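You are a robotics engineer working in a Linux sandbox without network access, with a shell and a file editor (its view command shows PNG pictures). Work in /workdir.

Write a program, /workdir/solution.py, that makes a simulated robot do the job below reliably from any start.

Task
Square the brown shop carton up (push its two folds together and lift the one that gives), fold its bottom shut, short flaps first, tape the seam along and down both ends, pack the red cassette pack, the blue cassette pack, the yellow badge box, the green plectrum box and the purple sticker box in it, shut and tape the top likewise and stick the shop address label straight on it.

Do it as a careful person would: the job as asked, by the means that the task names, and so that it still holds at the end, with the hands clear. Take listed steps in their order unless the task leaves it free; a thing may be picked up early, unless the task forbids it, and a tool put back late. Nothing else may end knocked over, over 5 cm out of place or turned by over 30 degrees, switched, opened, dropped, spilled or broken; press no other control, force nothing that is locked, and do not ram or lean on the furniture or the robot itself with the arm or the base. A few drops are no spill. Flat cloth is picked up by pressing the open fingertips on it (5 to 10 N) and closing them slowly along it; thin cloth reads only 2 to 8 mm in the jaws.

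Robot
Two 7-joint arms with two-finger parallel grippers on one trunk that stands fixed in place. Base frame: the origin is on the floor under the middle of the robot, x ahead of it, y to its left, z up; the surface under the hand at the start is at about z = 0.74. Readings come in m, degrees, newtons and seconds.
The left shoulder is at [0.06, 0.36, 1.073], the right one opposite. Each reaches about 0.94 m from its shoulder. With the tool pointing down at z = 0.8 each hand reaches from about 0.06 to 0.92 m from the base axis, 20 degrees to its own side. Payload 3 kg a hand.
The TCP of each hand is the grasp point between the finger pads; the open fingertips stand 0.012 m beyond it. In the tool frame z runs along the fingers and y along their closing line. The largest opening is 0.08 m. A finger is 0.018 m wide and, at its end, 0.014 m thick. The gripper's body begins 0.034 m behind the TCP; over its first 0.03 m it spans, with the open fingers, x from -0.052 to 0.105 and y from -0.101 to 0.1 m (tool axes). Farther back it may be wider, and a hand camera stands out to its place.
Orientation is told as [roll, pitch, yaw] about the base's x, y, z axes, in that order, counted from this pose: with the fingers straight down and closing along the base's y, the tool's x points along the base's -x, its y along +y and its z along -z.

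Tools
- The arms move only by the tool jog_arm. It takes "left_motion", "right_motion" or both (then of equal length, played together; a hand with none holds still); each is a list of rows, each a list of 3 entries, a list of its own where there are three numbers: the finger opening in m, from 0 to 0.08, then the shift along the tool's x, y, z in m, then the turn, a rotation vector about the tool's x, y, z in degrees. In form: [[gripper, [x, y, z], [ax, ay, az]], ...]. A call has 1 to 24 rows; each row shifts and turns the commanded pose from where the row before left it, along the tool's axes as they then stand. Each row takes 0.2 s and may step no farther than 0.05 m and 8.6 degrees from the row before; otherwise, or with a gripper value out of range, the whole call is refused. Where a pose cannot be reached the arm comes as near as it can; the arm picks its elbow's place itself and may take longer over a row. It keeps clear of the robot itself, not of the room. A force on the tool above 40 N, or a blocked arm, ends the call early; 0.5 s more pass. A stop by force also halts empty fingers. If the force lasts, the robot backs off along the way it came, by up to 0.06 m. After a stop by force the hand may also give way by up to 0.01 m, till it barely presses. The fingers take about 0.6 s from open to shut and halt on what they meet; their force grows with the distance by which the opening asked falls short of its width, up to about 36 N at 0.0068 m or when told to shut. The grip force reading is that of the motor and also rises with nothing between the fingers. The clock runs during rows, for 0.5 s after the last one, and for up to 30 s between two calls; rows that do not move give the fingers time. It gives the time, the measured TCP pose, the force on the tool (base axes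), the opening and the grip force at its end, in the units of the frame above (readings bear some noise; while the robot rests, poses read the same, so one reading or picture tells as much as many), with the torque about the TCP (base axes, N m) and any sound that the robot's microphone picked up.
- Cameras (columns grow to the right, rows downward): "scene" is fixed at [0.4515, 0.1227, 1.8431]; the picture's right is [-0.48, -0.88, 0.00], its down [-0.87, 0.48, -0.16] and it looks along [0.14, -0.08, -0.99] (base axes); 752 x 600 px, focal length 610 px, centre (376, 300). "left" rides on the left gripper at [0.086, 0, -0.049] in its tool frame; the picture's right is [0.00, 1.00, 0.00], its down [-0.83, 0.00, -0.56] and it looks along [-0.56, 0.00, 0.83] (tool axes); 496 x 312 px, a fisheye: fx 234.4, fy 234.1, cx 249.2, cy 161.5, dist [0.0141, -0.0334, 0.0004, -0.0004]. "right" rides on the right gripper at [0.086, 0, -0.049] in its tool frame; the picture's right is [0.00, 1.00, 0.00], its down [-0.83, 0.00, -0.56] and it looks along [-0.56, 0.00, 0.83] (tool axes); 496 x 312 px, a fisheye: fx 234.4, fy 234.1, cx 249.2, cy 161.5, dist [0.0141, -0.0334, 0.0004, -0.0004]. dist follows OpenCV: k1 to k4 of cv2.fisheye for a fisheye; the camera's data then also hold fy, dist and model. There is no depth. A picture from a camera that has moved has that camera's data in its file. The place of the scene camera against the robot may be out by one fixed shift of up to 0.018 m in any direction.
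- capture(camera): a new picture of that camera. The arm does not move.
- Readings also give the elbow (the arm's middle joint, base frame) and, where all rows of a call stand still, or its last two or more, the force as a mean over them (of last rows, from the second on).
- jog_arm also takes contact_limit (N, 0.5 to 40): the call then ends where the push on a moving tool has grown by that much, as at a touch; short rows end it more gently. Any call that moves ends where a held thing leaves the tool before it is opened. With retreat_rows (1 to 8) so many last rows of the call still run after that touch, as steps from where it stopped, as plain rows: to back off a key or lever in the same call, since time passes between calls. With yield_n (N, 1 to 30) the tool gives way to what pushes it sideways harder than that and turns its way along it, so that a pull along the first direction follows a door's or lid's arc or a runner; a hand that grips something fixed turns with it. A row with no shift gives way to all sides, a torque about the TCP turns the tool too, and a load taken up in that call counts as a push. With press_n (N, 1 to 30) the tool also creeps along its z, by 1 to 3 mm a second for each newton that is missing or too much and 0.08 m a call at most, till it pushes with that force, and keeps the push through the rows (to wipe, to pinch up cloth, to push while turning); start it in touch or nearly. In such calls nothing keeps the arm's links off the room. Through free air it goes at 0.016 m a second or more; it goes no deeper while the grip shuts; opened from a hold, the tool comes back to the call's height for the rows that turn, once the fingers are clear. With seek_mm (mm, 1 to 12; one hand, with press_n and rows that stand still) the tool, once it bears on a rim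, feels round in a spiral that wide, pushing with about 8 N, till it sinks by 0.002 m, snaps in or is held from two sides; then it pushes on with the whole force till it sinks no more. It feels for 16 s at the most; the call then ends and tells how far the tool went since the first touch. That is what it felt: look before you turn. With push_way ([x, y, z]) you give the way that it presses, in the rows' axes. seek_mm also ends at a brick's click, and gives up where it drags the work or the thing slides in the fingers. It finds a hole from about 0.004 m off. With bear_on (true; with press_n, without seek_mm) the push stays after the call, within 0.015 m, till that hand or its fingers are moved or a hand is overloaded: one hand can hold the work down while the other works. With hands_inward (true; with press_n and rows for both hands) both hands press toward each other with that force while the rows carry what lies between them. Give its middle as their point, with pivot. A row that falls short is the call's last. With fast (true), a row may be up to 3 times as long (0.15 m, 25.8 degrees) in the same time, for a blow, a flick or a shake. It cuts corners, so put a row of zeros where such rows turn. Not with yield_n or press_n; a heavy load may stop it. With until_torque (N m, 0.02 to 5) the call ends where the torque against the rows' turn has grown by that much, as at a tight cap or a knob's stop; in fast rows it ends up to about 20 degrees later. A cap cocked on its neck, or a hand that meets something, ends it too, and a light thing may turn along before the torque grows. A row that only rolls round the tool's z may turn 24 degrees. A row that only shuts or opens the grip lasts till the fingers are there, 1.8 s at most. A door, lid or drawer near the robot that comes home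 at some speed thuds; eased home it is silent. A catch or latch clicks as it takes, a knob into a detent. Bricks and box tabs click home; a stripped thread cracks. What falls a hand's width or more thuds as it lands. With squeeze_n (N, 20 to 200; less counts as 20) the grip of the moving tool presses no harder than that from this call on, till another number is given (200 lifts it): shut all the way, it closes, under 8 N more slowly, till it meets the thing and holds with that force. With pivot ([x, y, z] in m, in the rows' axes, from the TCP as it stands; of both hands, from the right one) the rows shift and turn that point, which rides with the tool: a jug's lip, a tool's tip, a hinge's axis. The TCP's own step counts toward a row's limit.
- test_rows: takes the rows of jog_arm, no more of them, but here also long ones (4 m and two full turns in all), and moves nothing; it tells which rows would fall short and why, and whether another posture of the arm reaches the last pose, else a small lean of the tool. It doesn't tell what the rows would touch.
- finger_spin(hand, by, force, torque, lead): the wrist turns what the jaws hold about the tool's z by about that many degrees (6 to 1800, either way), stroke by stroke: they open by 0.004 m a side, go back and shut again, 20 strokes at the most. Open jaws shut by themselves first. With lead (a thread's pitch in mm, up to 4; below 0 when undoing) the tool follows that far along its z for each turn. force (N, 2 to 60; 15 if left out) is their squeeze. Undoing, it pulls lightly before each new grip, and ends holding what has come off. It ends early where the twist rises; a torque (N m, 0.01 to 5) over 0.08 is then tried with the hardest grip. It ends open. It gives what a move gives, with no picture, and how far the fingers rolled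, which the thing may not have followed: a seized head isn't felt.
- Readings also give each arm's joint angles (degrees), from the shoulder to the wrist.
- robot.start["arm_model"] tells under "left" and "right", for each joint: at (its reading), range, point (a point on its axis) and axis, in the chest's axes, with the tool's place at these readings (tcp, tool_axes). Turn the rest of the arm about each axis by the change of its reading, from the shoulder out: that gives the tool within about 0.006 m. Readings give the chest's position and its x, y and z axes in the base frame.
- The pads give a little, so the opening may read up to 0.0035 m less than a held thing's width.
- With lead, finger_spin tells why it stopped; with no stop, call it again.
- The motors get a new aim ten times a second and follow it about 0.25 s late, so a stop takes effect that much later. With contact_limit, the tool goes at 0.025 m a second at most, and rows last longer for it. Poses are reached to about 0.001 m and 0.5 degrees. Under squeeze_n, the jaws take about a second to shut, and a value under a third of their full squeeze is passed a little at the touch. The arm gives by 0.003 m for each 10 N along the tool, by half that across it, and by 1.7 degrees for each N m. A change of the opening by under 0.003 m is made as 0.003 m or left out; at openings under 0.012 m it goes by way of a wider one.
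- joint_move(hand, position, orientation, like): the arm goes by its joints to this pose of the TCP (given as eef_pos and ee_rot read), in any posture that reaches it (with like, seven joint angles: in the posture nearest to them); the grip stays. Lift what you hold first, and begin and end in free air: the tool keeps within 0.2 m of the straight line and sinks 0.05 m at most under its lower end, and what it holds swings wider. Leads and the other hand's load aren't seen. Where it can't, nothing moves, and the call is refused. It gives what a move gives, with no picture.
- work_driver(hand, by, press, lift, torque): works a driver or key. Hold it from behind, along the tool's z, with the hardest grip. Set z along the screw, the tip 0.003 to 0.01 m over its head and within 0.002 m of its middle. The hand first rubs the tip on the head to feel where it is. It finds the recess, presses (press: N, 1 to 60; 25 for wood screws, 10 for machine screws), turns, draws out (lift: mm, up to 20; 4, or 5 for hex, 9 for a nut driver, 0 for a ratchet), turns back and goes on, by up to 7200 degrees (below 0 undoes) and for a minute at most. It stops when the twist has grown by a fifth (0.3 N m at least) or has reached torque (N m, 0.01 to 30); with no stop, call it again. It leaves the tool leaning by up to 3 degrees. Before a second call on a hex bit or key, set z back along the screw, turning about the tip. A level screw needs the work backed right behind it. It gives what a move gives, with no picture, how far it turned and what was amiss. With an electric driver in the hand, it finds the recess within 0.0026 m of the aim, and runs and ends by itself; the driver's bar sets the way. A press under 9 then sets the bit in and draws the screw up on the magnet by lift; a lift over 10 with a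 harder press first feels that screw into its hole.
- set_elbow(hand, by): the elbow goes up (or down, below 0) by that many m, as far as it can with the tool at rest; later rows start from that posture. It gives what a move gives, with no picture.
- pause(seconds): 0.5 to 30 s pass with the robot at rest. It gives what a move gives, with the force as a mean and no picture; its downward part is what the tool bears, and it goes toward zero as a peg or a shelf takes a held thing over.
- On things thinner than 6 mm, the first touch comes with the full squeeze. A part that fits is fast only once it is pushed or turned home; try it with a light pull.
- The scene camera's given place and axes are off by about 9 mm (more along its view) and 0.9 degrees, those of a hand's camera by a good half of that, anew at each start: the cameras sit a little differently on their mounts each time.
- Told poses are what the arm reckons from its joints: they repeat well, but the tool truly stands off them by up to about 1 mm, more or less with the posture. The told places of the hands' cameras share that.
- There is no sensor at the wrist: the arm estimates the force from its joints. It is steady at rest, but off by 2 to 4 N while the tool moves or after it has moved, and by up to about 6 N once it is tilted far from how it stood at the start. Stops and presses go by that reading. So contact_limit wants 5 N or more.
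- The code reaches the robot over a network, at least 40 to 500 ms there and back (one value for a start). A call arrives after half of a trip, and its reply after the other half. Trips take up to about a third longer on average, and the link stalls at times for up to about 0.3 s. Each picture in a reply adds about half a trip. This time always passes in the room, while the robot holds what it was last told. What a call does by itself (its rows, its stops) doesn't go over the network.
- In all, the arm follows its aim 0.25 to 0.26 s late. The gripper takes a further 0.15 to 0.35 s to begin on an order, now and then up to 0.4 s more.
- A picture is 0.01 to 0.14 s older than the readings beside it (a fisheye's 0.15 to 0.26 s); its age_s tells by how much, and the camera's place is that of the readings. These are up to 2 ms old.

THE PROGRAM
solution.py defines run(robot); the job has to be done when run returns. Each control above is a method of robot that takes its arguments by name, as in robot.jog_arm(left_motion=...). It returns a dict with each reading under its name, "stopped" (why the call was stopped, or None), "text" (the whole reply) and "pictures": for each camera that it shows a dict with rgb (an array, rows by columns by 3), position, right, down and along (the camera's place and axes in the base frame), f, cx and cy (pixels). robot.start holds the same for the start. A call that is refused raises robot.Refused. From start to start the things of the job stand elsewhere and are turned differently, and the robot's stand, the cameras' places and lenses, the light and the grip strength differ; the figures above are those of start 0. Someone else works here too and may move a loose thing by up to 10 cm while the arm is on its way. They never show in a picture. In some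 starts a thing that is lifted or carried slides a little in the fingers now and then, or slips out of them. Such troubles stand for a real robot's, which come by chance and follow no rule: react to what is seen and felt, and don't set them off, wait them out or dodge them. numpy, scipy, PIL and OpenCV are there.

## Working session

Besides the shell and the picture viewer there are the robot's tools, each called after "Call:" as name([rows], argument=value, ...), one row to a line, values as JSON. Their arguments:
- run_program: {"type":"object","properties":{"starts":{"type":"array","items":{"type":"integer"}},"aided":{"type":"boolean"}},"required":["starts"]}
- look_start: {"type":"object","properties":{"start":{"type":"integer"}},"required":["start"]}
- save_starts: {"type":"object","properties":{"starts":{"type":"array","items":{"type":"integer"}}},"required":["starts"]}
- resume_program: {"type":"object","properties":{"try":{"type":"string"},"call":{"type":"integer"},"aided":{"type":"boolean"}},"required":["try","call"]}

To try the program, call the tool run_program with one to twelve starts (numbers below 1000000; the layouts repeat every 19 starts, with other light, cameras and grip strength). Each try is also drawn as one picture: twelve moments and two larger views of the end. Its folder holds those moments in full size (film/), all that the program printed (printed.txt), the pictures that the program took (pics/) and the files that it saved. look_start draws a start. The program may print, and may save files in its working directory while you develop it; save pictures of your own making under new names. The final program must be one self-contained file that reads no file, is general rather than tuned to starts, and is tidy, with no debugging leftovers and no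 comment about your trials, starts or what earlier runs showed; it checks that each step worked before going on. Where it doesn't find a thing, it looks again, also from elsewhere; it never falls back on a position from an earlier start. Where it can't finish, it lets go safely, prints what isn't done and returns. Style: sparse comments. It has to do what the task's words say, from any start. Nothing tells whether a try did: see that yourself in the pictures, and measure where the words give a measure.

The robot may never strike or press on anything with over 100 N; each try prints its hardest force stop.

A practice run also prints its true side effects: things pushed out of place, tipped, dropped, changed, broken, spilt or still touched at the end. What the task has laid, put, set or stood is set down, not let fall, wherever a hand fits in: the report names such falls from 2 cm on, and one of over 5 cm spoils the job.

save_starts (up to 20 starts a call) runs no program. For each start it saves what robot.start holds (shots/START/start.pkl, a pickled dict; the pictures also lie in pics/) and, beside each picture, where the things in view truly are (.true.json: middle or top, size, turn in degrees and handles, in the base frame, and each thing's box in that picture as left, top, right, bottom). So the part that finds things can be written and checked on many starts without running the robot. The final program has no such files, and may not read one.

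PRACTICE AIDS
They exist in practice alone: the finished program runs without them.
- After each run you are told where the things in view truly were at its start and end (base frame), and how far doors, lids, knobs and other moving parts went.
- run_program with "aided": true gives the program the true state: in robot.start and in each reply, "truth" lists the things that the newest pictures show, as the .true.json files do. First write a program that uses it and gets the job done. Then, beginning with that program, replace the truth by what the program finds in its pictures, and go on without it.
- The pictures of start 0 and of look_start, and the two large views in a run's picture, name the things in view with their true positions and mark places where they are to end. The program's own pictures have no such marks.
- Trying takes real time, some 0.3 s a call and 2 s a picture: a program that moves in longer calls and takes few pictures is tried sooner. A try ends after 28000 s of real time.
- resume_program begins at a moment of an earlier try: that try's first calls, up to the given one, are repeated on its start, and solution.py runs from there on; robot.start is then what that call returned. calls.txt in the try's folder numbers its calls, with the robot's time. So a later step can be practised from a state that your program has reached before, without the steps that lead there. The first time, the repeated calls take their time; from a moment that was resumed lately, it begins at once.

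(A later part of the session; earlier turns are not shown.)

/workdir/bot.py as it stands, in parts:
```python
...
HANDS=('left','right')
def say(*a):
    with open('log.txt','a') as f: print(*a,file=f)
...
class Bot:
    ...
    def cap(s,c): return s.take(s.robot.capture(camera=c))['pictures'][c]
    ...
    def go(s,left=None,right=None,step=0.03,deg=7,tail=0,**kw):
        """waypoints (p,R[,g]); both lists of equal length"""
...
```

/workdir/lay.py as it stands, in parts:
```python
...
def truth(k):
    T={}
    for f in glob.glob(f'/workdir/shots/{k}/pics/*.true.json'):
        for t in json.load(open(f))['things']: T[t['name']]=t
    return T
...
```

View /workdir/v/a.png

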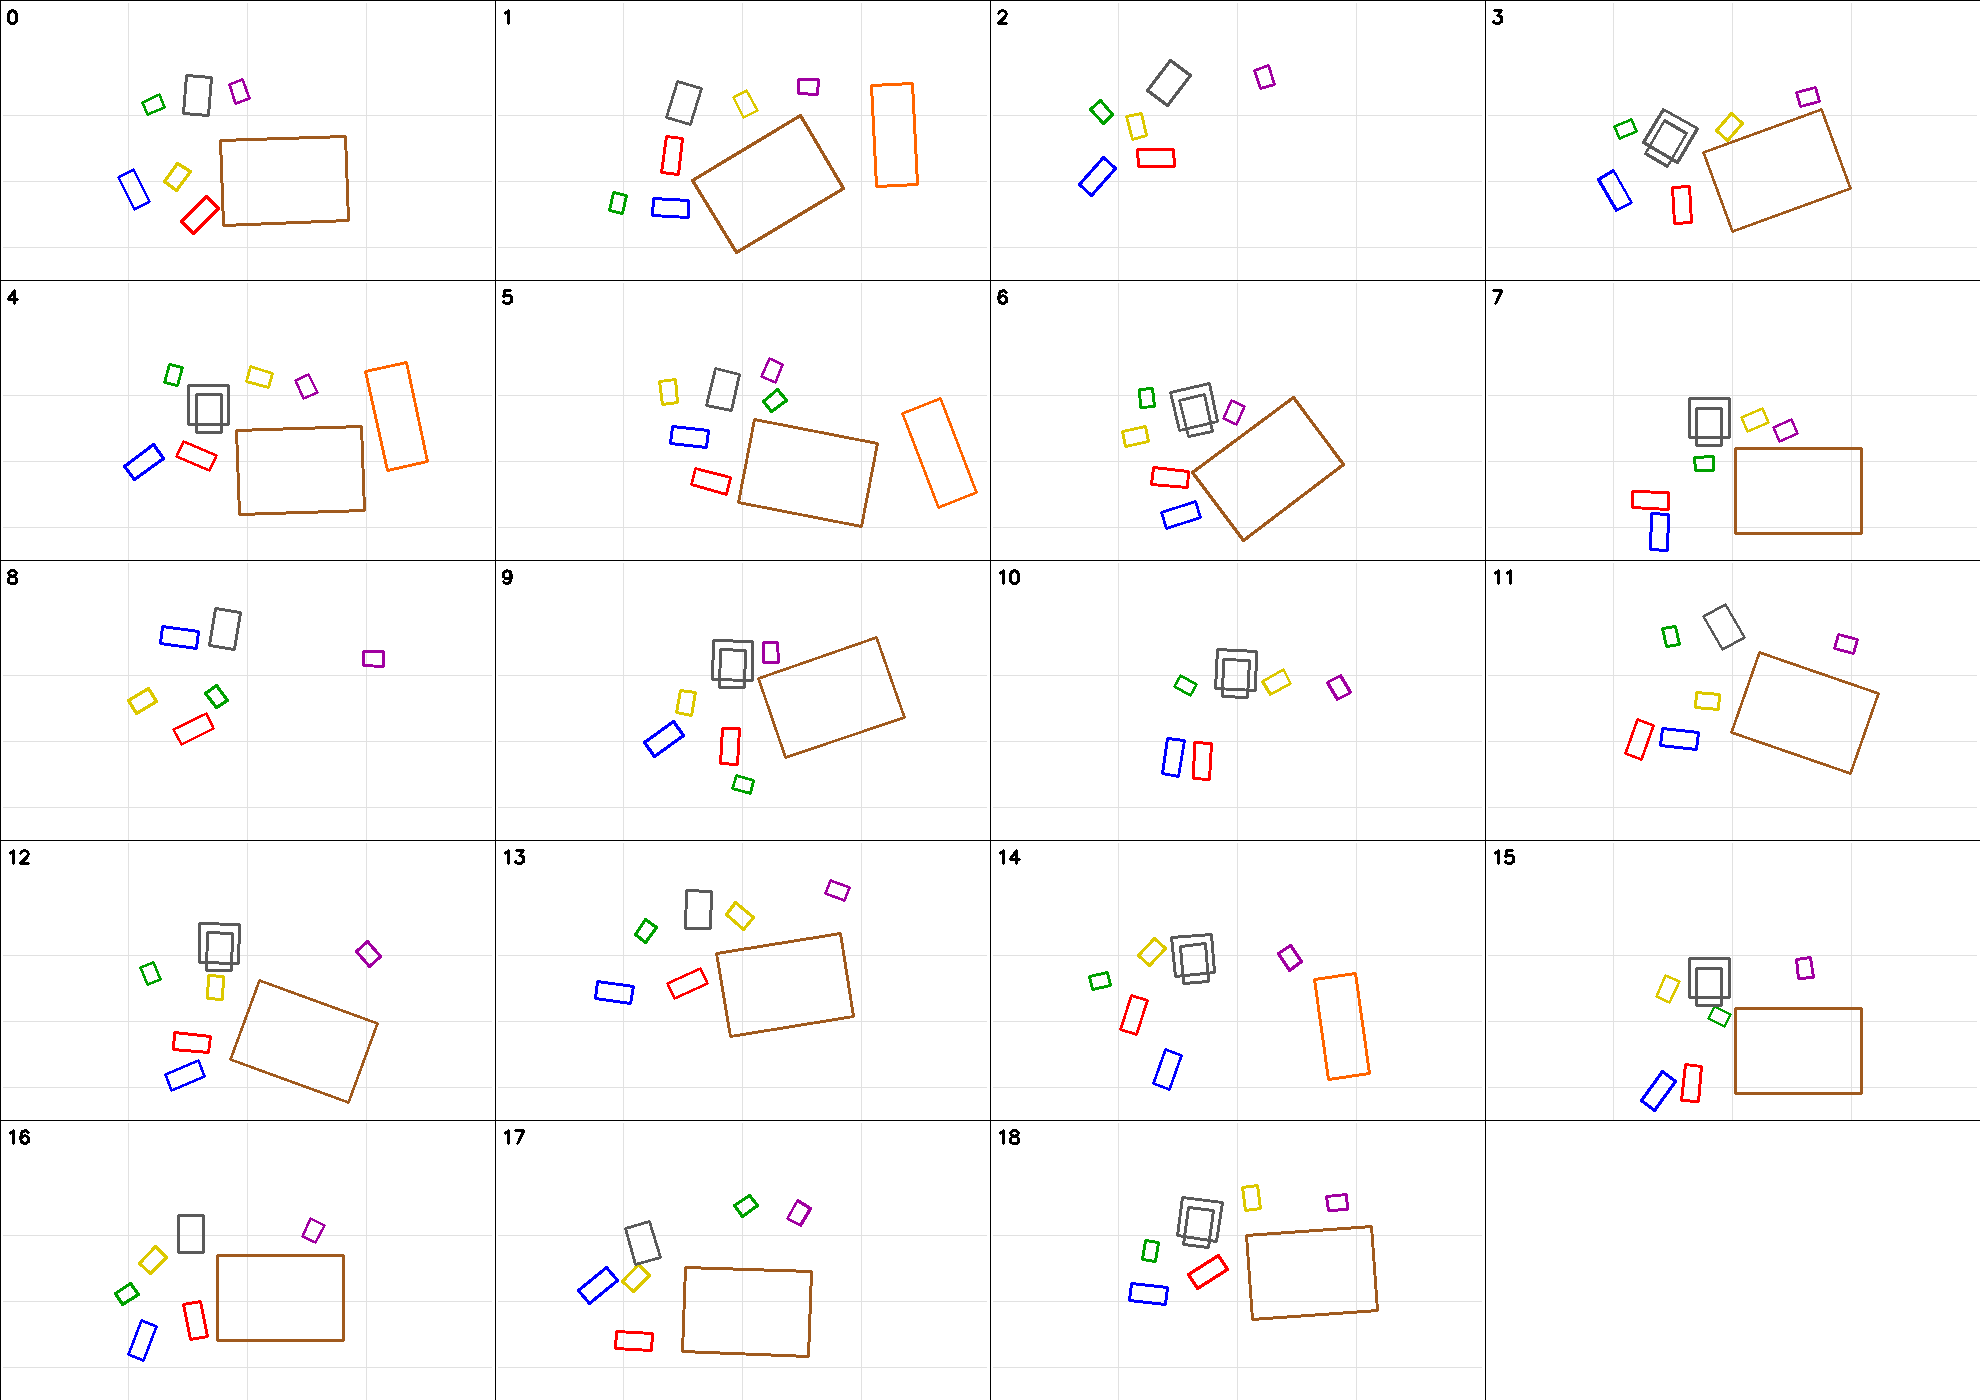

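```bash
cd /workdir; for n in 015 055 022 056; do echo "#### $n"; cat runs/${n}_start17/solution.py; done; cut -c1-170 runs/055_start17/log.txt | head -40
```

```text
#### 015
import sys; sys.path.insert(0,'/workdir')
from bot import *
def run(robot):
    b=Bot(robot)
    b.go(left=(A(0.48,0.3,1.0),rot(0,10,0)),right=(A(0.5,-0.2,1.0),rot(0,20,0)),step=0.045);b.cap('right')
    def fr():
        t=b.T['inside']; a=np.radians(t['yaw']); u=A(np.cos(a),np.sin(a),0); v=np.cross(Z,u); c=A(*t['top'])+0.042*v; c[2]=0.74
        return c,u,v
    c,u,v=fr()
    L0=c-0.11*u
    I=np.interp
    def poses(th,d,dz=0):
        t=np.radians(th); sh=0.16*(1-np.cos(np.radians(min(th,84))))
        L=L0+sh*u
        RL=turn(v,-I(th,[45,80],[0,32]))@frame(-Z,x=-u); RR=turn(v,-I(th,[20,80],[0,48]))@frame(-Z,x=u)
        tl=np.radians(I(th,[45,80],[0,32]))
        pl=L+(d-0.003*np.sin(t))*u+(I(th,[5,24,45,70],[0.0012,0.003,0.003,0.003])+0.018*np.sin(tl))*Z-RL@A(-0.009,0,0.012)
        K=L+u*(0.22+0.16*np.cos(t)-d)+Z*(0.003+0.16*np.sin(t)+0.003*np.sin(t)+dz)
        pr=K-RR@A(-0.009,0,I(th,[2,45,80],[0.005,0.003,0.002]))
        return (pl,RL),(pr,RR)
    l,r=poses(2,-0.01); say(l[1][:,2],poses(75,0)[0][1][:,2],poses(75,0)[1][1][:,2])
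    b.go(left=(l[0]+0.1*Z,l[1],0.03),right=(r[0]+0.1*Z,r[1],0.03),step=0.045,deg=8)
    b.go(left=l,right=r); b.cap('scene')
    l,r=poses(2,0.011); b.go(left=l,right=r,step=0.004,tail=1); b.log('squeeze')
    for seq in [[(5,0.011),(10,0.007),(16,0.005),(24,0.003)],[(35,0.003),(45,0.002),(55,0.002)],[(60,0.002),(65,0.001)],[(70,0.001),(75,0.001)],[(80,0.001),(84,0.001)]]:
        P=[poses(*s) for s in seq]
        b.go(left=[p[0] for p in P],right=[p[1] for p in P],step=0.008,deg=4); b.log(f'th{seq[-1][0]}')
    b.go(right=poses(86,0,-0.002)[1],left=(b.cmd['left'][0]-0.03*u,None),step=0.008); b.log('left away')
    b.go(left=(b.cmd['left'][0]-0.1*u+0.12*Z,None)); b.cap('left'); b.cap('scene')
    for top in [135,150,165]:
        for a in range(90,top,15):
            b.go(right=[poses(x,0,-0.002)[1] for x in np.arange(a+5,a+16,5)],step=0.01)
            b.log(f'th{a+15}',['right'])
        for a in range(top,90,-15):
            b.go(right=[poses(x,0,-0.002)[1] for x in np.arange(a-5,a-16,-5)],step=0.01)
            b.log(f'back{a-15}',['right'])
    b.go(right=(b.cmd['right'][0]+0.05*u+0.05*Z,None),step=0.01); b.log('off',['right'])
    b.pause(20); b.log('wait',['right']); b.cap('scene')
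#### 055
import sys; sys.path.insert(0,'/workdir')
from ex import *
def run(robot):
    b=Bot(robot)
    b.go(left=(A(0.48,0.3,1.0),rot(0,10,0)),right=(A(0.5,-0.2,1.0),rot(0,20,0)),step=0.045);b.cap('right')
    t=b.T['inside']; a=np.radians(t['yaw']); u=A(np.cos(a),np.sin(a),0); v=np.cross(Z,u); c=A(*t['top'])+0.042*v; c[2]=0.74
    L0=c-0.11*u
    def poses(th,d,dz=0):
        t=np.radians(th); sh=0.16*(1-np.cos(np.radians(min(th,84))))
        L=L0+sh*u
        RL=turn(v,-I(th,[45,80],[0,32]))@frame(-Z,x=-u); RR=turn(v,-I(th,[20,80],[0,48]))@frame(-Z,x=u)
        tl=np.radians(I(th,[45,80],[0,32]))
        pl=L+(d-0.003*np.sin(t))*u+(I(th,[5,24,45,70],[0.0012,0.003,0.003,0.003])+0.018*np.sin(tl))*Z-RL@A(-0.009,0,0.012)
        K=L+u*(0.22+0.16*np.cos(t)-d)+Z*(0.003+0.16*np.sin(t)+0.003*np.sin(t)+dz)
        pr=K-RR@A(-0.009,0,I(th,[2,45,80],[0.005,0.003,0.002]))
        return (pl,RL),(pr,RR)
    l,r=poses(2,-0.01)
    b.go(left=(l[0]+0.1*Z,l[1],0.03),right=(r[0]+0.1*Z,r[1],0.03),step=0.045,deg=8)
    b.go(left=l,right=r)
    l,r=poses(2,0.011); b.go(left=l,right=r,step=0.004,tail=1); b.log('squeeze')
    for seq in [[(5,0.011),(10,0.007),(16,0.005),(24,0.003)],[(35,0.003),(45,0.002),(55,0.002)],[(60,0.002),(65,0.001),(70,0.001),(75,0.001),(80,0.001),(84,0.001)]]:
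        P=[poses(*s) for s in seq]
        b.go(left=[p[0] for p in P],right=[p[1] for p in P],step=0.008,deg=4); b.log(f'th{seq[-1][0]}')
    b.go(right=poses(86,0,-0.002)[1],left=(b.cmd['left'][0]-0.03*u,None),step=0.008)
    b.go(left=(b.cmd['left'][0]-0.1*u+0.12*Z,None))
    b.go(right=[poses(x,0,-0.002)[1] for x in np.arange(90,136,5)],step=0.01); b.log('top',['right'])
    b.go(right=[poses(x,0,-0.002)[1] for x in np.arange(130,89,-5)],step=0.01)
    b.go(right=(b.cmd['right'][0]+0.05*u+0.05*Z,None),step=0.01); b.cap('scene'); b.cap('left'); b.log('off',['right'])
    c,u,n,v=carton(b); c[2]=0.823; u[2]=0; u=unit(u); v=np.cross(Z,u)
    P=c-0.025*v
    H=pinch(u,P+0.2*Z,0.06)
    for h,q in zip(HANDS,([-10,-12,22,152,95,60,46],[10,-12,-22,152,70,60,46])): b.jm(h,*H[h][:2],like=q)
    both(b,[H,pinch(u,P,0.03)]); both(b,[pinch(u,P,-0.003)],step=0.003,tail=2); b.log('sq',parts=False)
    def held(a,dz,gap=-0.003):
        M=turn(u,-a); t=np.radians(a); C=c.copy(); C[2]=0.74+0.128*np.sin(t)+0.083*np.cos(t)+dz
        return {h:(C+M@(p-c),M@R,g) for h,(p,R,g) in pinch(u,P,gap).items()}
    for a,dz in [(0,0.03),(0,0.08),(0,0.13),(0,0.18),(30,0.1),(60,0.05),(90,0.02),(60,0.05),(30,0.1),(0,0.15),(0,0.01)]:
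        both(b,[held(a,dz)],step=0.012,deg=4); b.cap('left'); b.log(f'a{a} {dz}',parts=False); say('  ',b.T['left wall']['centre'],b.T['left wall']['axis'],b.T['left wall']['now'])
#### 022
import sys; sys.path.insert(0,'/workdir')
from ex import *
def run(robot):
    b=Bot(robot); b.cap('scene')
    c,u,n,v=carton(b); say(c,u,n,v)
    c[2]=0.823; u[2]=0; u=unit(u); v=np.cross(Z,u)
    P=c-0.025*v
    H=pinch(u,P+0.2*Z,0.06)
    for h in HANDS: b.jm(h,*H[h][:2]); say(b.r[h+'_joint angles'])
    both(b,[H,pinch(u,P,0.03)]); b.cap('left'); b.cap('right'); both(b,[pinch(u,P,0.002)],step=0.01); b.log('near')
    both(b,[pinch(u,P,-0.003)],step=0.002,tail=2); b.log('sq',parts=False)
    def held(a,dz,gap=-0.003):
        M=turn(u,-a); t=np.radians(a); C=c.copy(); C[2]=0.74+0.128*np.sin(t)+0.083*np.cos(t)+dz
        return {h:(C+M@(p-c),M@R,g) for h,(p,R,g) in pinch(u,P,gap).items()}
    for a in range(0,91,15):
        both(b,[held(a,0.02)],step=0.01,deg=4); b.cap('left');b.log(f'a{a}',parts=False); say(np.round(carton(b),2).tolist())
    both(b,[held(90,0.001)],step=0.005,tail=2); b.log('down'); say(np.round(carton(b),2).tolist(),b.r['left_joint angles'],b.r['right_joint angles'])
    both(b,[held(90,0.001,0.03)],step=0.008); b.log('open')
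    both(b,[held(90,0.1,0.1)]); b.cap('left'); b.log('end'); say(np.round(carton(b),3).tolist())
#### 056
import sys; sys.path.insert(0,'/workdir')
from ex import *
LIKE={'left':[-10,-12,22,152,95,60,46],'right':[10,-12,-22,152,70,60,46]}
def run(robot):
    b=Bot(robot); b.g['right']=0.0
    def J(): say('   ',b.r['left_joint angles'],b.r['right_joint angles'])
    def state():
        b.cap('left'); b.cap('right'); c,u,n,w=carton(b); say('  state',c.round(3),u.round(2),w.round(2),b.T['left wall']['now']); u[2]=0; return c,unit(u),w
    c=A(0.459,-0.0795,0.869); a=np.radians(-87); u=A(np.cos(a),np.sin(a),0); w=-Z
    def hands(P,roll,gap,u):
        M=turn(u,-roll)
        return {h:(P+M@(p-P),M@R,g) for h,(p,R,g) in pinch(u,P,gap,side=0.1).items()}
    def flip(c,u,w):
        v=np.cross(Z,u); w=-Z if w[2]<-0.7 else v; n=np.cross(u,w)
        K=np.array([a*n+e*w for a in (-0.083,0.083) for e in (-0.051,0.128)])
        c=c.copy(); c[2]=0.74-K[:,2].min()
        off=0.01*Z if w[2]<-0.7 else 0.045*Z+0.02*v
        both(b,[hands(c+off+0.1*Z,75,0.04,u),hands(c+off,75,0.03,u)]); both(b,[hands(c+off,75,-0.003,u)],step=0.004,tail=2); b.log('sq',parts=False); J()
        def at(t,dz,gap=-0.003):
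            M=turn(u,90*t); C=c.copy(); C[2]=0.74+dz-(K@M.T)[:,2].min(); return hands(C+M@off,75-90*t,gap,u)
        both(b,[at(0,0.004)]+[at(t,0.006) for t in np.linspace(0,1,19)]+[at(1,0.001)],step=0.012,deg=5.1,tail=2); b.log('turned',parts=False); J()
        both(b,[at(1,0.001,0.03)],step=0.008); both(b,[at(1,0.12,0.08)])
    both(b,[hands(c+0.15*Z,0,0.06,u)])
    for k in range(5):
        flip(c,u,w); c,u,w=state()
        if w[2]>0.9: break
    b.cap('scene'); b.log('end')
9.6 squeeze |L 476,185,753 F0,27,4 w30 |R 462,-212,754 F-3,-29,4 w30 | BT0 BW178 LB0 LT0 LW2 RB-0 RT-0 RW2 in[0.429, 0.068, 0.823] -92.0
12.0 th24 |L 476,173,754 F-2,6,-1 w30 |R 462,-212,813 F-1,-6,1 w30 | BT0 BW155 LB0 LT0 LW25 RB-0 RT-0 RW25 in[0.429, 0.054, 0.824] -92.0
14.6 th55 |L 474,120,756 F-1,2,-0 w30 |R 462,-210,884 F-2,-4,0 w30 | BT0 BW123 LB0 LT0 LW57 RB-0 RT-0 RW57 in[0.427, -0.002, 0.826] -92.0
17.6 th84 |L 471,51,758 F-1,6,-1 w30 |R 464,-208,916 F-1,-5,6 w30 | BT0 BW95 LB0 LT0 LW85 RB-0 RT-0 RW85 in[0.425, -0.076, 0.829] -92.0
25.8 top |R 468,-79,867 F-2,-1,8 w30 | BT0 BW45 LB0 LT0 LW135 RB-0 RT-0 RW135 in[0.425, -0.073, 0.823] -92.0
32.2 off |R 461,-242,962 F0,1,-2 w30 | BB0 BT0 BW106 LT0 LW74 RB-0 RT-0 RW74 in[0.424, -0.078, 0.823] -92.0
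45.6 sq |L 454,29,819 F-3,7,2 w0 |R 445,-230,820 F0,-7,3 w0
46.8 a0 0.03 |L 454,29,849 F-3,7,2 w0 |R 445,-229,849 F0,-8,0 w0
   [0.469, 0.011, 0.851] [-1.0, 0.04, 0.01] 74.3
48.6 a0 0.08 |L 454,28,898 F-3,7,2 w0 |R 445,-229,899 F0,-8,0 w0
   [0.469, 0.011, 0.901] [-1.0, 0.04, 0.02] 74.4
50.3 a0 0.13 |L 454,28,949 F-4,7,3 w0 |R 445,-230,949 F1,-7,0 w0
   [0.469, 0.011, 0.951] [-1.0, 0.04, 0.03] 74.4
52.1 a0 0.18 |L 455,28,1000 F-3,8,2 w0 |R 445,-229,1000 F1,-8,1 w0
   [0.47, 0.011, 1.001] [-1.0, 0.04, 0.04] 74.4
54.6 a30 0.1 |L 455,28,981 F-2,7,3 w0 |R 446,-229,981 F0,-7,2 w0
   [0.468, 0.011, 0.973] [-0.83, 0.03, 0.56] 74.2
56.9 a60 0.05 |L 460,28,954 F-4,5,2 w0 |R 450,-229,954 F0,-5,1 w0
   [0.467, 0.011, 0.94] [-0.41, 0.02, 0.91] 74.2
60.8 a90 0.02 |L 466,28,903 F-4,5,1 w0 |R 457,-229,904 F0,-4,0 w0
   [0.465, 0.011, 0.887] [0.09, 0.0, 1.0] 72.7
63.1 a60 0.05 |L 460,28,954 F-4,6,1 w0 |R 450,-229,955 F0,-5,-1 w0
   [0.466, 0.011, 0.94] [-0.38, 0.01, 0.93] 72.7
65.5 a30 0.1 |L 455,28,981 F-3,5,2 w0 |R 445,-229,981 F1,-4,-0 w0
   [0.466, 0.011, 0.971] [-0.77, 0.03, 0.64] 72.5
67.8 a0 0.15 |L 454,28,969 F-4,4,3 w0 |R 445,-228,970 F0,-6,-0 w0
   [0.468, 0.011, 0.964] [-0.97, 0.03, 0.24] 70.5
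70.9 a0 0.01 |L 454,26,830 F-4,1,4 w0 |R 445,-227,830 F0,-1,1 w0
   [0.467, 0.015, 0.818] [-1.0, -0.02, 0.0] 62.9
```

```bash
cd /workdir; for n in 057 058 059 060; do echo "#### $n"; cat runs/${n}_start17/solution.py; done; python - <<'E'
from lay import *
for k in range(19):
    T=truth(k); s=pickle.load(open(f'shots/{k}/start.pkl','rb'))
    print(k,T['red cassette pack']['foot_top_z'],s['chest position'],s['chest axes'][0],s['left_eef_pos'],s['right_eef_pos'],s['pictures']['scene']['position'].round(2))
E
```

```text
#### 057
import sys; sys.path.insert(0,'/workdir')
from ex import *
def run(robot):
    b=Bot(robot); b.g={'left':0.0,'right':0.0}
    def J(): say('   ',b.r['left_joint angles'],b.r['right_joint angles'])
    c=A(0.466,-0.080,0.790); a=np.radians(-83.8); u=A(np.cos(a),np.sin(a),0); v=np.cross(Z,u)
    def st(t): b.log(t,parts=False); say('   ',flaps(b,'top'),b.T['carton']['centre'],b.T['carton']['yaw'])
    def inner(out,half,hz,ang,up=0,gap=0,r=0.058,lean=0.1):
        a=np.radians(ang); nn=-out*np.cos(a)+Z*np.sin(a)
        R=frame(-Z-out*lean,x=out)
        P=c+half*out+hz*Z+r*(Z*np.cos(a)+out*np.sin(a))+(gap+0.0015)*nn
        p,R=touch(P,R,-nn); return p+up*Z,R,0.0
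    S=lambda *a,**k:{h:inner(s*u,0.11,0.044,*a,**k) for h,s in zip(HANDS,(-1,1))}
    L=lambda *a,**k:{h:inner(s*v,0.08,0.048,*a,**k) for h,s in zip(HANDS,(-1,1))}
    both(b,[{h:(b.cmd[h][0]+0.1*Z,None) for h in HANDS}])
    H=S(0,0.13,0.01)
    b.jm('left',H['left'][0]-0.05*u,H['left'][1],like=[7,14,32,114,-9,55,-46]); b.jm('right',H['right'][0]+0.05*u,H['right'][1],like=[25,-1,-1,131,0,50,-66]); J()
    both(b,[S(0,0.05,0.008),S(0,0,0.008)]); st('in')
    for a0,a1 in [(0,45),(45,90),(90,110),(110,125)]:
        both(b,[S(x) for x in np.linspace(a0,a1,6)],step=0.01,tail=2); st(f'a{a1}')
    both(b,[S(x) for x in np.linspace(125,60,8)]+[S(60,0.2)],step=0.015); b.cap('scene'); st('rel')
    def ring(t,rad=0.13):
        o={}
        for h,s in zip(HANDS,(-1,1)):
            out=turn(Z,t)@u*s; o[h]=(c+rad*out+0.25*Z,frame(-Z-0.1*out,x=out))
        return o
    both(b,[ring(t) for t in (0,30,60,90)]); J()
    both(b,[L(0,0.05,0.008),L(0,0,0.008)]); st('in'); J()
    for a0,a1 in [(0,45),(45,90),(90,105)]:
        both(b,[L(x) for x in np.linspace(a0,a1,6)],step=0.01,tail=2); st(f'a{a1}')
    both(b,[L(x) for x in np.linspace(105,45,8)]+[L(45,0.15)],step=0.015); b.cap('scene'); st('rel')
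    both(b,[ring(90,0.15),ring(60,0.17),ring(30,0.2),ring(0,0.3)]); b.cap('scene'); st('end')
    say([ (n,t) for n,t in b.T.items() if 'pack' in n or 'box' in n])
#### 058
import sys; sys.path.insert(0,'/workdir')
from ex import *
def run(robot):
    b=Bot(robot); b.g={'left':0.0,'right':0.0}
    def J(): say('   ',b.r['left_joint angles'],b.r['right_joint angles'])
    c=A(0.465,-0.081,0.790); a=np.radians(-84); u=A(np.cos(a),np.sin(a),0); v=np.cross(Z,u)
    def st(t): b.log(t,parts=False); say('   ',flaps(b,'top'),b.T['carton']['centre'],b.T['carton']['yaw'])
    def at(h,long,ang,side,up=0,gap=0,d=0.02):
        s=1 if h=='right' else -1
        out=-s*v if long else s*u; hinge=c+(0.08*out+0.048*Z+s*0.035*u if long else 0.11*out+0.044*Z)
        a=np.radians(ang); e=Z*np.cos(a)+out*np.sin(a); nn=side*(out*np.cos(a)-Z*np.sin(a))
        R=frame(-Z-s*u*0.25-(0.15*out if long else 0.3*out*(side>0)),x=s*u)
        if R[:,2]@nn>0:
            p,_=touch(hinge+0.08*e+(gap+0.0015)*nn,R,-nn); p=p+d*R[:,2]
        else: p,_=touch(hinge+(0.08-d)*e+(gap+0.0015)*nn,R,-nn)
        return p+up*Z,R,0.0
    L=lambda *a,**k:{h:at(h,True,*a,**k) for h in HANDS}
    both(b,[L(0,-1,0.06,0.008)]); J(); both(b,[L(0,-1,0,0.008)]); st('in'); J()
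    for a0,a1 in [(0,20),(20,45),(45,90),(90,110)]:
        both(b,[L(x,-1) for x in np.linspace(a0,a1,6)],step=0.01,tail=2); st(f'a{a1}')
    both(b,[L(x,-1) for x in np.linspace(110,45,8)]+[L(45,-1,0.15)],step=0.015); b.cap('scene'); st('rel')
    b.go(left=(A(0.45,0.3,1.05),rot(0,20,0),0.08),right=(A(0.45,-0.35,1.05),rot(0,20,0))); b.cap('scene'); b.cap('left'); st('end')
    say([ (n,t) for n,t in b.T.items() if 'pack' in n or 'box' in n])
#### 059
import sys; sys.path.insert(0,'/workdir')
from ex import *
IT={'red cassette pack':((0.381,0.33),-93,(0.109,0.051,0.07)),'blue cassette pack':((0.549,0.438),129,(0.109,0.051,0.07)),'yellow badge box':((0.57,0.323),136,(0.07,0.046,0.034)),'green plectrum box':((0.79,-0.01),125,(0.056,0.04,0.026)),'purple sticker box':((0.768,-0.171),-30,(0.06,0.044,0.03))}
def run(robot):
    b=Bot(robot); b.g={'left':0.08,'right':0.0}
    c=A(0.4675,-0.079,0.790); cy=-90.3; a=np.radians(cy); u=A(np.cos(a),np.sin(a),0); v=np.cross(Z,u)
    def st(t): b.log(t,parts=False); say('   ',flaps(b,'top'),b.T['carton']['centre'],b.T['carton']['yaw'])
    yaw={'left':0,'right':0}
    def glide(h,p,y,g):
        p0=b.cmd[h][0]; n=int(abs(y-yaw[h])/60)+1
        b.go(**{h:[(p0+(p-p0)*i/n,rot(0,0,yaw[h]+(y-yaw[h])*i/n),g) for i in range(1,n+1)]},step=0.045,deg=8.5); yaw[h]=y
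    # name, hand, grip depth of tips, off-centre (toward bump), u, v, z of TCP, roll, pitch, camera far
    for n,h,dep,off,uu,vv,zz,ro,pi,far in [('red cassette pack','left',0.022,0,0.059,0,0.817,15,0,0),('blue cassette pack','left',0.022,0,-0.059,0,0.819,-15,0,0),
            ('yellow badge box','left',0.014,0.02,0,0.017,0.791,0,5,0),('green plectrum box','right',0.014,0.018,0,0.017,0.806,0,0,0),('purple sticker box','right',0.013,0.018,0,-0.017,0.791,0,5,1)]:
        xy,iy,sz=IT[n]; y=iy%180-(180 if h=='left' else 0); R=rot(0,0,y)
        G=A(*xy,0.74+sz[2]-dep+0.012)+off*R[:,0]
        glide(h,A(*G[:2],0.98),y,min(0.08,sz[1]+0.025)); b.go(**{h:(G,R)}); b.go(**{h:(G,R,0.0)},tail=6,squeeze_n=20); b.log('grip '+n,[h],False); say(b.r[h+'_grip_force'])
        b.go(**{h:(A(*G[:2],1.0),R)},tail=2); b.log('up',[h],False); say(b.r[h+'_force'])
        y=cy+90+(0 if not far else (-180 if h=='left' else 180)); P=c+uu*u+vv*v; P[2]=zz
        glide(h,A(*P[:2],1.0),y,0.0); R=rot(0,0,y); R=turn(v,-ro)@turn(R[:,1],pi)@R; say(R[:,2].round(2),R[:,0].round(2))
        b.go(**{h:[(P+0.12*Z-0.008*np.sign(uu)*u,R),(P+0.04*Z-0.008*np.sign(uu)*u,R)]}); b.go(**{h:(P,R)},step=0.01,tail=2); st('down')
        b.go(**{h:(P,R,sz[1]+0.006)},tail=4); st('open')
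        b.go(**{h:[(P-0.04*R[:,2],R),(A(*P[:2],1.0),rot(0,0,y))]}); st('out'); say(b.T[n])
        if n.startswith('yellow') or n.startswith('purple'): glide(h,A(0.45,0.3 if h=='left' else -0.4,1.05),0,0.08)
    b.go(left=(A(0.4,-0.05,1.0),rot(0,20,0))); b.cap('left'); st('end')
#### 060
import sys; sys.path.insert(0,'/workdir')
from ex import *
IT={'green plectrum box':((0.79,-0.01),125,(0.056,0.04,0.026)),'purple sticker box':((0.768,-0.171),-30,(0.06,0.044,0.03))}
def run(robot):
    b=Bot(robot); b.g={'left':0.08,'right':0.0}; say(list(robot.start.keys()))
    c=A(0.4675,-0.079,0.790); cy=-90.3; a=np.radians(cy); u=A(np.cos(a),np.sin(a),0); v=np.cross(Z,u)
    def st(t): b.log(t,parts=False); say('   ',flaps(b,'top'),b.T['carton']['centre'],b.T['carton']['yaw'])
    def J(): say('   ',b.r['left_joint angles'],b.r['right_joint angles'])
    b.cap('scene')
    yaw={'left':0,'right':0}
    def glide(h,p,y,g):
        p0=b.cmd[h][0]; n=int(abs(y-yaw[h])/60)+1
        b.go(**{h:[(p0+(p-p0)*i/n,rot(0,0,yaw[h]+(y-yaw[h])*i/n),g) for i in range(1,n+1)]},step=0.045,deg=8.5); yaw[h]=y
    r=robot.test_rows(right_motion=[[0.05,[-0.5,0.3,0.1],[0,0,-90]]]); say({k:v for k,v in r.items() if k not in ('pictures','truth')})
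    for n,h,dep,off,uu,vv,zz,ro,pi,far in [('green plectrum box','right',0.014,0.016,0,0.017,0.806,0,0,0),('purple sticker box','right',0.013,0.018,0,-0.017,0.792,0,5,1)]:
        xy,iy,sz=IT[n]; y=iy%180-(180 if h=='left' else 0); R=rot(0,0,y)
        G=A(*xy,0.74+sz[2]-dep+0.012)+off*R[:,0]
        if n[0]=='g': R=turn(A(0.43,-0.9,0),8)@R
        glide(h,A(G[0]-0.05,G[1]-0.02,0.95),y,min(0.08,sz[1]+0.025)); b.go(**{h:[(G-0.1*R[:,2],R),(G,R)]}); b.go(**{h:(G,R,0.0)},tail=6,squeeze_n=20); b.log('grip '+n,[h],False); J()
        b.go(**{h:[(G-0.1*R[:,2],R),(A(G[0]-0.06,G[1]-0.02,1.0),rot(0,0,y))]},tail=2); b.log('up',[h],False)
        y=cy+90+(0 if not far else (-180 if h=='left' else 180)); P=c+uu*u+vv*v; P[2]=zz
        glide(h,A(*P[:2],1.0),y,0.0); R=rot(0,0,y); R=turn(v,-ro)@turn(R[:,1],pi)@R; say(R[:,2].round(2),R[:,0].round(2))
        b.go(**{h:[(P+0.12*Z,R),(P+0.04*Z,R)]}); b.go(**{h:(P,R)},step=0.01,tail=2); st('down')
        b.go(**{h:(P,R,sz[1]+0.006)},tail=4); st('open')
        b.go(**{h:[(P-0.04*R[:,2],R),(A(*P[:2],1.0),rot(0,0,y))]}); st('out'); say(b.T[n])
    glide('right',A(0.45,-0.3,1.05),90,0.0)
    b.go(left=(A(0.4,-0.05,1.0),rot(0,20,0))); save('/workdir/v/a.png',b.cap('left')['rgb']); st('end')
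    glide('left',A(0.47,0.1,1.05),-90,0.0)
    def at(h,long,ang,side,up=0,gap=0,d=0.02):
        s=1 if h=='right' else -1
        out=-s*v if long else s*u; hinge=c+(0.08*out+0.048*Z+s*0.03*u if long else 0.11*out+0.044*Z)
        a=np.radians(ang); e=Z*np.cos(a)+out*np.sin(a); nn=side*(out*np.cos(a)-Z*np.sin(a))
        R=frame(-Z-s*u*0.25-(0.25*out if long else 0.3*out*(side>0)),x=s*u)
        if R[:,2]@nn>0:
            p,_=touch(hinge+0.08*e+(gap+0.0015)*nn,R,-nn); p=p+d*R[:,2]
        else: p,_=touch(hinge+(0.08-d)*e+(gap+0.0015)*nn,R,-nn)
        return p+up*Z,R,0.0
    for long,a0 in ((True,66),(False,75)):
        L=lambda *a,**k:{h:at(h,long,*a,**k) for h in HANDS}
        both(b,[L(a0,1,0.1,0.008)]); J(); both(b,[L(a0,1,0,0.004)]); st('out')
        for a0,a1 in [(a0,30),(30,0),(0,-20),(-20,5),(5,-35),(-35,5),(5,-45),(-45,10)]:
            both(b,[L(x,1) for x in np.linspace(a0,a1,6)],step=0.01,tail=2); st(f'a{a1}')
        both(b,[L(10,1,0.1,0.005)]); st('rel')
0 [0.74, 0.81] [-0.0002, -0.0001, 1.0728] [1.0, 0.0004, 0.0] [0.5193, 0.3304, 1.0017] [0.5854, -0.1281, 1.0213] [0.45 0.12 1.84]
1 [0.74, 0.81] [0.0001, 0.0, 1.0729] [1.0, 0.0004, 0.0] [0.5257, 0.3481, 1.1051] [0.5842, -0.2328, 1.0388] [ 0.28 -0.71  1.49]
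2 [0.74, 0.81] [0.0001, -0.0002, 1.073] [1.0, 0.0, 0.0] [0.5152, 0.3445, 1.0275] [0.6681, -0.1381, 1.0708] [ 0.54 -0.58  1.57]
3 [0.74, 0.81] [-0.0, -0.0002, 1.0729] [1.0, 0.0004, 0.0] [0.5976, 0.2402, 1.0591] [0.4988, -0.2271, 1.0651] [ 0.25 -0.59  1.5 ]
4 [0.74, 0.81] [-0.0002, -0.0002, 1.0731] [1.0, 0.0004, 0.0] [0.6039, 0.2411, 1.0294] [0.6026, -0.2289, 1.0019] [ 0.38 -0.7   1.52]
5 [0.74, 0.81] [0.0001, 0.0, 1.073] [1.0, 0.0004, 0.0] [0.4981, 0.2377, 1.0052] [0.5778, -0.3467, 1.0326] [-0.14 -1.2   1.94]
6 [0.74, 0.81] [0.0002, -0.0001, 1.073] [1.0, 0.0004, 0.0] [0.5649, 0.2848, 1.0976] [0.6226, -0.1232, 1.0915] [ 0.14 -0.77  1.43]
7 [0.74, 0.81] [0.0001, -0.0003, 1.0731] [1.0, 0.0004, 0.0] [0.5227, 0.1732, 1.0523] [0.4978, -0.2447, 1.028] [-0.03 -1.11  1.56]
8 [0.74, 0.81] [-0.0001, -0.0001, 1.0729] [1.0, 0.0, 0.0] [0.5264, 0.1855, 1.0065] [0.5798, -0.191, 1.0077] [ 0.63 -0.66  1.62]
9 [0.74, 0.81] [0.0, -0.0002, 1.0731] [1.0, 0.0, 0.0] [0.5468, 0.1202, 1.0693] [0.5762, -0.2869, 1.0892] [ 0.15 -0.95  1.76]
10 [0.74, 0.81] [0.0001, -0.0003, 1.0731] [1.0, 0.0004, 0.0] [0.5486, 0.1805, 1.033] [0.4793, -0.2651, 1.0233] [ 0.23 -0.84  1.87]
11 [0.74, 0.81] [-0.0001, -0.0001, 1.0731] [1.0, 0.0, 0.0] [0.5888, 0.219, 1.0361] [0.5676, -0.2812, 1.0726] [ 0.28 -0.64  1.59]
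12 [0.74, 0.81] [-0.0, -0.0001, 1.0733] [1.0, 0.0004, 0.0] [0.5211, 0.1569, 1.0076] [0.5913, -0.2437, 1.0879] [ 0.22 -0.72  1.45]
13 [0.74, 0.81] [0.0, 0.0001, 1.0728] [1.0, 0.0004, 0.0] [0.5209, 0.3066, 1.08] [0.6101, -0.2596, 1.0886] [ 0.37 -0.82  1.91]
14 [0.74, 0.81] [0.0001, -0.0, 1.0732] [1.0, 0.0004, 0.0] [0.4267, 0.3461, 1.0723] [0.6112, -0.1014, 1.0859] [ 0.13 -0.87  1.66]
15 [0.74, 0.81] [0.0001, -0.0001, 1.0729] [1.0, 0.0004, 0.0] [0.5506, 0.1574, 1.0298] [0.5918, -0.3381, 1.083] [ 0.21 -0.82  1.46]
16 [0.74, 0.81] [0.0002, -0.0, 1.073] [1.0, 0.0004, 0.0] [0.4465, 0.2682, 1.0968] [0.6433, -0.1285, 1.0248] [ 0.19 -0.98  1.66]
17 [0.74, 0.81] [-0.0, -0.0001, 1.0732] [1.0, 0.0004, 0.0] [0.4405, 0.3001, 1.0513] [0.5352, -0.0376, 1.0674] [ 0.25 -0.93  1.65]
18 [0.74, 0.81] [0.0001, 0.0001, 1.073] [1.0, 0.0004, 0.0] [0.5638, 0.1962, 1.0246] [0.5417, -0.3376, 1.0475] [-0.2  -1.17  1.82]
```

```bash
cd /workdir
cat > solution.py <<'E'
import sys; sys.path.insert(0,'/workdir')
from ex import *
def run(robot):
    b=Bot(robot); D=[]
    def snap(tag,hs=HANDS):
        for h in hs:
            k=dict(b.cap(h)); k['rgb']=np.array(k['rgb']); D.append(dict(tag=tag,hand=h,pic=k,r={n:v for n,v in b.r.items() if n not in('pictures','truth','text')}))
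    kw=dict(step=0.045,deg=8.5,tail=1)
    b.go(left=(A(0.47,0.20,1.10),rot(0,20,0),0.0),right=(A(0.47,-0.28,1.10),rot(0,20,0),0.0),**kw); snap('A')
    t=b.T['inside']; a=np.radians(t['yaw']); u=A(np.cos(a),np.sin(a),0); v=np.cross(Z,u); m=A(*t['top'])+0.042*v+0.08*u; m[2]=0.74
    b.go(left=(m+A(0,0.15,0.31),rot(0,0,-90)),right=(m+A(0,-0.15,0.31),rot(0,0,90)),**kw); snap('B')
    far={'left':(A(0.42,0.33,1.1),rot(0,10,-20)),'right':(A(0.45,-0.5,1.1),rot(0,10,20))}
    for h,o,y in (('left','right',20),('right','left',-20)):
        b.go(**{o:far[o]},**kw)
        R=rot(0,25,y); b.go(**{h:(m+0.33*Z-0.05*X-R@A(0.086,0,-0.049),R)},**kw); snap('C',[h]); say(b.r[h+'_joint angles'])
    pickle.dump(dict(D=D,T=b.T,start={k:v for k,v in robot.start.items() if k not in('pictures','truth')}),open('data.pkl','wb'))
E
```

```text
(no output)
```

Call:
run_program(starts=[19,20,21,22,23,24,25,26,27,28], aided=true)

```text
start 19: the program ran to its end; ended at 19 s after 12 calls; force stops 0; side effects: none; picture: runs/078_start19/film.png
truly, at the start (base frame, m): brown shop carton middle [0.499, -0.032, 0.742], turned -88.0 degrees; red cassette pack middle [0.398, 0.144, 0.775], turned -45.0 degrees; brown shop carton inside top [0.457, -0.034, 0.823], turned -88.0 degrees; blue cassette pack middle [0.475, 0.343, 0.775], turned -153.0 degrees; yellow badge box middle [0.514, 0.213, 0.757], turned 144.0 degrees; green plectrum box middle [0.733, 0.286, 0.753], turned -67.0 degrees; purple sticker box middle [0.772, 0.025, 0.755], turned -160.0 degrees; shop address label middle [0.761, 0.152, 0.815], turned -95.0 degrees; brown shop carton left wall middle [0.498, -0.002, 0.748], turned to 2.0 degrees (shut 90.0, open 0.0); brown shop carton left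 bottom flap middle [0.413, -0.006, 0.748], turned to 0.0 degrees (shut 90.0, open 0.0); brown shop carton front bottom flap middle [0.41, -0.036, 0.742], turned to 0.0 degrees (shut 90.0, open 0.0); brown shop carton back wall middle [0.506, -0.192, 0.751], turned to 178.0 degrees (shut 90.0, open 0.0); brown shop carton left top flap middle [0.583, 0.001, 0.748], turned to 0.0 degrees (shut 90.0, open 0.0); brown shop carton back bottom flap middle [0.417, -0.196, 0.751], turned to 0.0 degrees (shut 90.0, open 0.0); brown shop carton front top flap middle [0.588, -0.029, 0.742], turned to 0.0 degrees (shut 90.0, open 0.0); brown shop carton back top flap middle [0.594, -0.188, 0.751], turned to 0.0 degrees (shut 90.0, open 0.0)
truly, at the end (base frame, m): red cassette pack middle [0.398, 0.144, 0.775], turned -45.0 degrees; brown shop carton inside top [0.457, -0.034, 0.823], turned -88.0 degrees; blue cassette pack middle [0.475, 0.343, 0.775], turned -153.0 degrees; yellow badge box middle [0.514, 0.213, 0.757], turned 144.0 degrees; green plectrum box middle [0.733, 0.286, 0.753], turned -67.0 degrees; purple sticker box middle [0.772, 0.025, 0.755], turned -160.0 degrees; shop address label middle [0.761, 0.152, 0.815], turned -95.0 degrees; brown shop carton back wall middle [0.506, -0.192, 0.751], turned to 178.0 degrees (shut 90.0, open 0.0); brown shop carton back top flap middle [0.594, -0.188, 0.751], turned to 0.0 degrees (shut 90.0, open 0.0); brown shop carton right wall middle [0.507, -0.222, 0.745], turned to 2.0 degrees (shut 90.0, open 0.0); brown shop carton back bottom flap middle [0.417, -0.196, 0.751], turned to 0.0 degrees (shut 90.0, open 0.0); brown shop carton left wall middle [0.498, -0.002, 0.748], turned to 2.0 degrees (shut 90.0, open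 0.0); brown shop carton right bottom flap middle [0.422, -0.226, 0.745], turned to -0.0 degrees (shut 90.0, open 0.0); brown shop carton front top flap middle [0.588, -0.029, 0.742], turned to 0.0 degrees (shut 90.0, open 0.0); brown shop carton front bottom flap middle [0.41, -0.036, 0.742], turned to 0.0 degrees (shut 90.0, open 0.0); brown shop carton left top flap middle [0.583, 0.001, 0.748], turned to 0.0 degrees (shut 90.0, open 0.0)
truly, parts that move: brown shop carton left wall turns from 90 (shut) to 0 (open) degrees: 2 at the start, 2 to 2 on the way, 2 at the end; brown shop carton left bottom flap turns from 90 (shut) to 0 (open) degrees: 0 at the start, 0 to 0 on the way, 0 at the end; brown shop carton front bottom flap turns from 90 (shut) to 0 (open) degrees: 0 at the start, 0 to 0 on the way, 0 at the end; brown shop carton back wall turns from 90 (shut) to 0 (open) degrees: 178 at the start, 178 to 178 on the way, 178 at the end; brown shop carton left top flap turns from 90 (shut) to 0 (open) degrees: 0 at the start, 0 to 0 on the way, 0 at the end; brown shop carton back bottom flap turns from 90 (shut) to 0 (open) degrees: 0 at the start, 0 to 0 on the way, 0 at the end; brown shop carton front top flap turns from 90 (shut) to 0 (open) degrees: 0 at the start, 0 to 0 on the way, 0 at the end; brown shop carton back top flap turns from 90 (shut) to 0 (open) degrees: 0 at the start, 0 to 0 on the way, 0 at the end

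start 20: the program ran to its end; ended at 18 s after 12 calls; force stops 0; side effects: none; picture: runs/078_start20/film.png
truly, at the start (base frame, m): brown shop carton middle [0.45, -0.009, 0.742], turned -59.0 degrees; red cassette pack middle [0.579, 0.213, 0.775], turned -7.0 degrees; brown shop carton inside top [0.414, -0.031, 0.823], turned -59.0 degrees; blue cassette pack middle [0.419, 0.218, 0.775], turned 87.0 degrees; yellow badge box middle [0.735, -0.008, 0.757], turned -152.0 degrees; green plectrum box middle [0.434, 0.377, 0.753], turned 168.0 degrees; purple sticker box middle [0.787, -0.199, 0.755], turned -92.0 degrees; shop address label middle [0.739, 0.177, 0.815], turned -106.0 degrees; brown shop carton back wall middle [0.533, -0.146, 0.751], turned to 178.0 degrees (shut 90.0, open 0.0); brown shop carton back top flap middle [0.609, -0.101, 0.751], turned to 0.0 degrees (shut 90.0, open 0.0); brown shop carton right bottom flap middle [0.475, -0.216, 0.745], turned to -0.0 degrees (shut 90.0, open 0.0); brown shop carton back bottom flap middle [0.456, -0.192, 0.751], turned to 0.0 degrees (shut 90.0, open 0.0); brown shop carton left top flap middle [0.508, 0.06, 0.748], turned to 0.0 degrees (shut 90.0, open 0.0); brown shop carton front top flap middle [0.526, 0.036, 0.742], turned to 0.0 degrees (shut 90.0, open 0.0); brown shop carton left wall middle [0.435, 0.017, 0.748], turned to 2.0 degrees (shut 90.0, open 0.0); red tape gun middle [0.641, -0.46, 0.769], turned 3.0 degrees
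truly, at the end (base frame, m): red cassette pack middle [0.579, 0.213, 0.775], turned -7.0 degrees; brown shop carton inside top [0.414, -0.031, 0.823], turned -59.0 degrees; blue cassette pack middle [0.419, 0.218, 0.775], turned 87.0 degrees; yellow badge box middle [0.735, -0.008, 0.757], turned -152.0 degrees; green plectrum box middle [0.434, 0.377, 0.753], turned 168.0 degrees; purple sticker box middle [0.787, -0.199, 0.755], turned -92.0 degrees; shop address label middle [0.739, 0.177, 0.815], turned -106.0 degrees; brown shop carton back wall middle [0.533, -0.146, 0.751], turned to 178.0 degrees (shut 90.0, open 0.0); brown shop carton back bottom flap middle [0.456, -0.192, 0.751], turned to 0.0 degrees (shut 90.0, open 0.0); brown shop carton back top flap middle [0.609, -0.101, 0.751], turned to 0.0 degrees (shut 90.0, open 0.0); brown shop carton right bottom flap middle [0.475, -0.216, 0.745], turned to -0.0 degrees (shut 90.0, open 0.0); brown shop carton left wall middle [0.435, 0.017, 0.748], turned to 2.0 degrees (shut 90.0, open 0.0); brown shop carton front bottom flap middle [0.374, -0.055, 0.742], turned to 0.0 degrees (shut 90.0, open 0.0); brown shop carton front top flap middle [0.526, 0.036, 0.742], turned to 0.0 degrees (shut 90.0, open 0.0); brown shop carton left bottom flap middle [0.362, -0.027, 0.748], turned to 0.0 degrees (shut 90.0, open 0.0); brown shop carton left top flap middle [0.508, 0.06, 0.748], turned to 0.0 degrees (shut 90.0, open 0.0)
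truly, parts that move: brown shop carton back wall turns from 90 (shut) to 0 (open) degrees: 178 at the start, 178 to 178 on the way, 178 at the end; brown shop carton back top flap turns from 90 (shut) to 0 (open) degrees: 0 at the start, 0 to 0 on the way, 0 at the end; brown shop carton right bottom flap turns from 90 (shut) to 0 (open) degrees: -0 at the start, -0 to -0 on the way, -0 at the end; brown shop carton back bottom flap turns from 90 (shut) to 0 (open) degrees: 0 at the start, 0 to 0 on the way, 0 at the end; brown shop carton left top flap turns from 90 (shut) to 0 (open) degrees: 0 at the start, 0 to 0 on the way, 0 at the end; brown shop carton front top flap turns from 90 (shut) to 0 (open) degrees: 0 at the start, 0 to 0 on the way, 0 at the end; brown shop carton left wall turns from 90 (shut) to 0 (open) degrees: 2 at the start, 2 to 2 on the way, 2 at the end; brown shop carton left bottom flap turns from 90 (shut) to 0 (open) degrees: 0 at the start, 0 to 0 on the way, 0 at the end

start 21: the program ran to its end; ended at 19 s after 12 calls; force stops 0; side effects: none; picture: runs/078_start21/film.png
truly, at the start (base frame, m): red cassette pack middle [0.571, 0.247, 0.775], turned 91.0 degrees; brown shop carton inside top [0.581, 0.037, 0.823], turned -115.0 degrees; blue cassette pack middle [0.515, 0.424, 0.775], turned 138.0 degrees; yellow badge box middle [0.667, 0.305, 0.757], turned -167.0 degrees; green plectrum box middle [0.711, 0.411, 0.753], turned -137.0 degrees; purple sticker box middle [0.816, -0.082, 0.755], turned -161.0 degrees; shop address label middle [0.798, 0.208, 0.815], turned -127.0 degrees; brown shop carton back bottom flap middle [0.471, -0.089, 0.751], turned to 0.0 degrees (shut 90.0, open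 0.0); brown shop carton right bottom flap middle [0.462, -0.118, 0.745], turned to -0.0 degrees (shut 90.0, open 0.0); brown shop carton back wall middle [0.552, -0.126, 0.751], turned to 178.0 degrees (shut 90.0, open 0.0); brown shop carton right wall middle [0.54, -0.153, 0.745], turned to 2.0 degrees (shut 90.0, open 0.0); brown shop carton front bottom flap middle [0.538, 0.057, 0.742], turned to 0.0 degrees (shut 90.0, open 0.0); brown shop carton left bottom flap middle [0.554, 0.082, 0.748], turned to 0.0 degrees (shut 90.0, open 0.0); brown shop carton left wall middle [0.632, 0.047, 0.748], turned to 2.0 degrees (shut 90.0, open 0.0); brown shop carton back top flap middle [0.633, -0.163, 0.751], turned to 0.0 degrees (shut 90.0, open 0.0); brown shop carton right top flap middle [0.617, -0.189, 0.745], turned to -0.0 degrees (shut 90.0, open 0.0)
truly, at the end (base frame, m): red cassette pack middle [0.571, 0.247, 0.775], turned 91.0 degrees; brown shop carton inside top [0.581, 0.037, 0.823], turned -115.0 degrees; blue cassette pack middle [0.515, 0.424, 0.775], turned 138.0 degrees; yellow badge box middle [0.667, 0.305, 0.757], turned -167.0 degrees; green plectrum box middle [0.711, 0.411, 0.753], turned -137.0 degrees; purple sticker box middle [0.816, -0.082, 0.755], turned -161.0 degrees; shop address label middle [0.798, 0.208, 0.815], turned -127.0 degrees; brown shop carton back wall middle [0.552, -0.126, 0.751], turned to 178.0 degrees (shut 90.0, open 0.0); brown shop carton back top flap middle [0.633, -0.163, 0.751], turned to 0.0 degrees (shut 90.0, open 0.0); brown shop carton right wall middle [0.54, -0.153, 0.745], turned to 2.0 degrees (shut 90.0, open 0.0); brown shop carton back bottom flap middle [0.471, -0.089, 0.751], turned to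 0.0 degrees (shut 90.0, open 0.0); brown shop carton right top flap middle [0.617, -0.189, 0.745], turned to -0.0 degrees (shut 90.0, open 0.0); brown shop carton left wall middle [0.632, 0.047, 0.748], turned to 2.0 degrees (shut 90.0, open 0.0); brown shop carton front top flap middle [0.7, -0.017, 0.742], turned to 0.0 degrees (shut 90.0, open 0.0); brown shop carton right bottom flap middle [0.462, -0.118, 0.745], turned to -0.0 degrees (shut 90.0, open 0.0); brown shop carton left top flap middle [0.709, 0.012, 0.748], turned to 0.0 degrees (shut 90.0, open 0.0)
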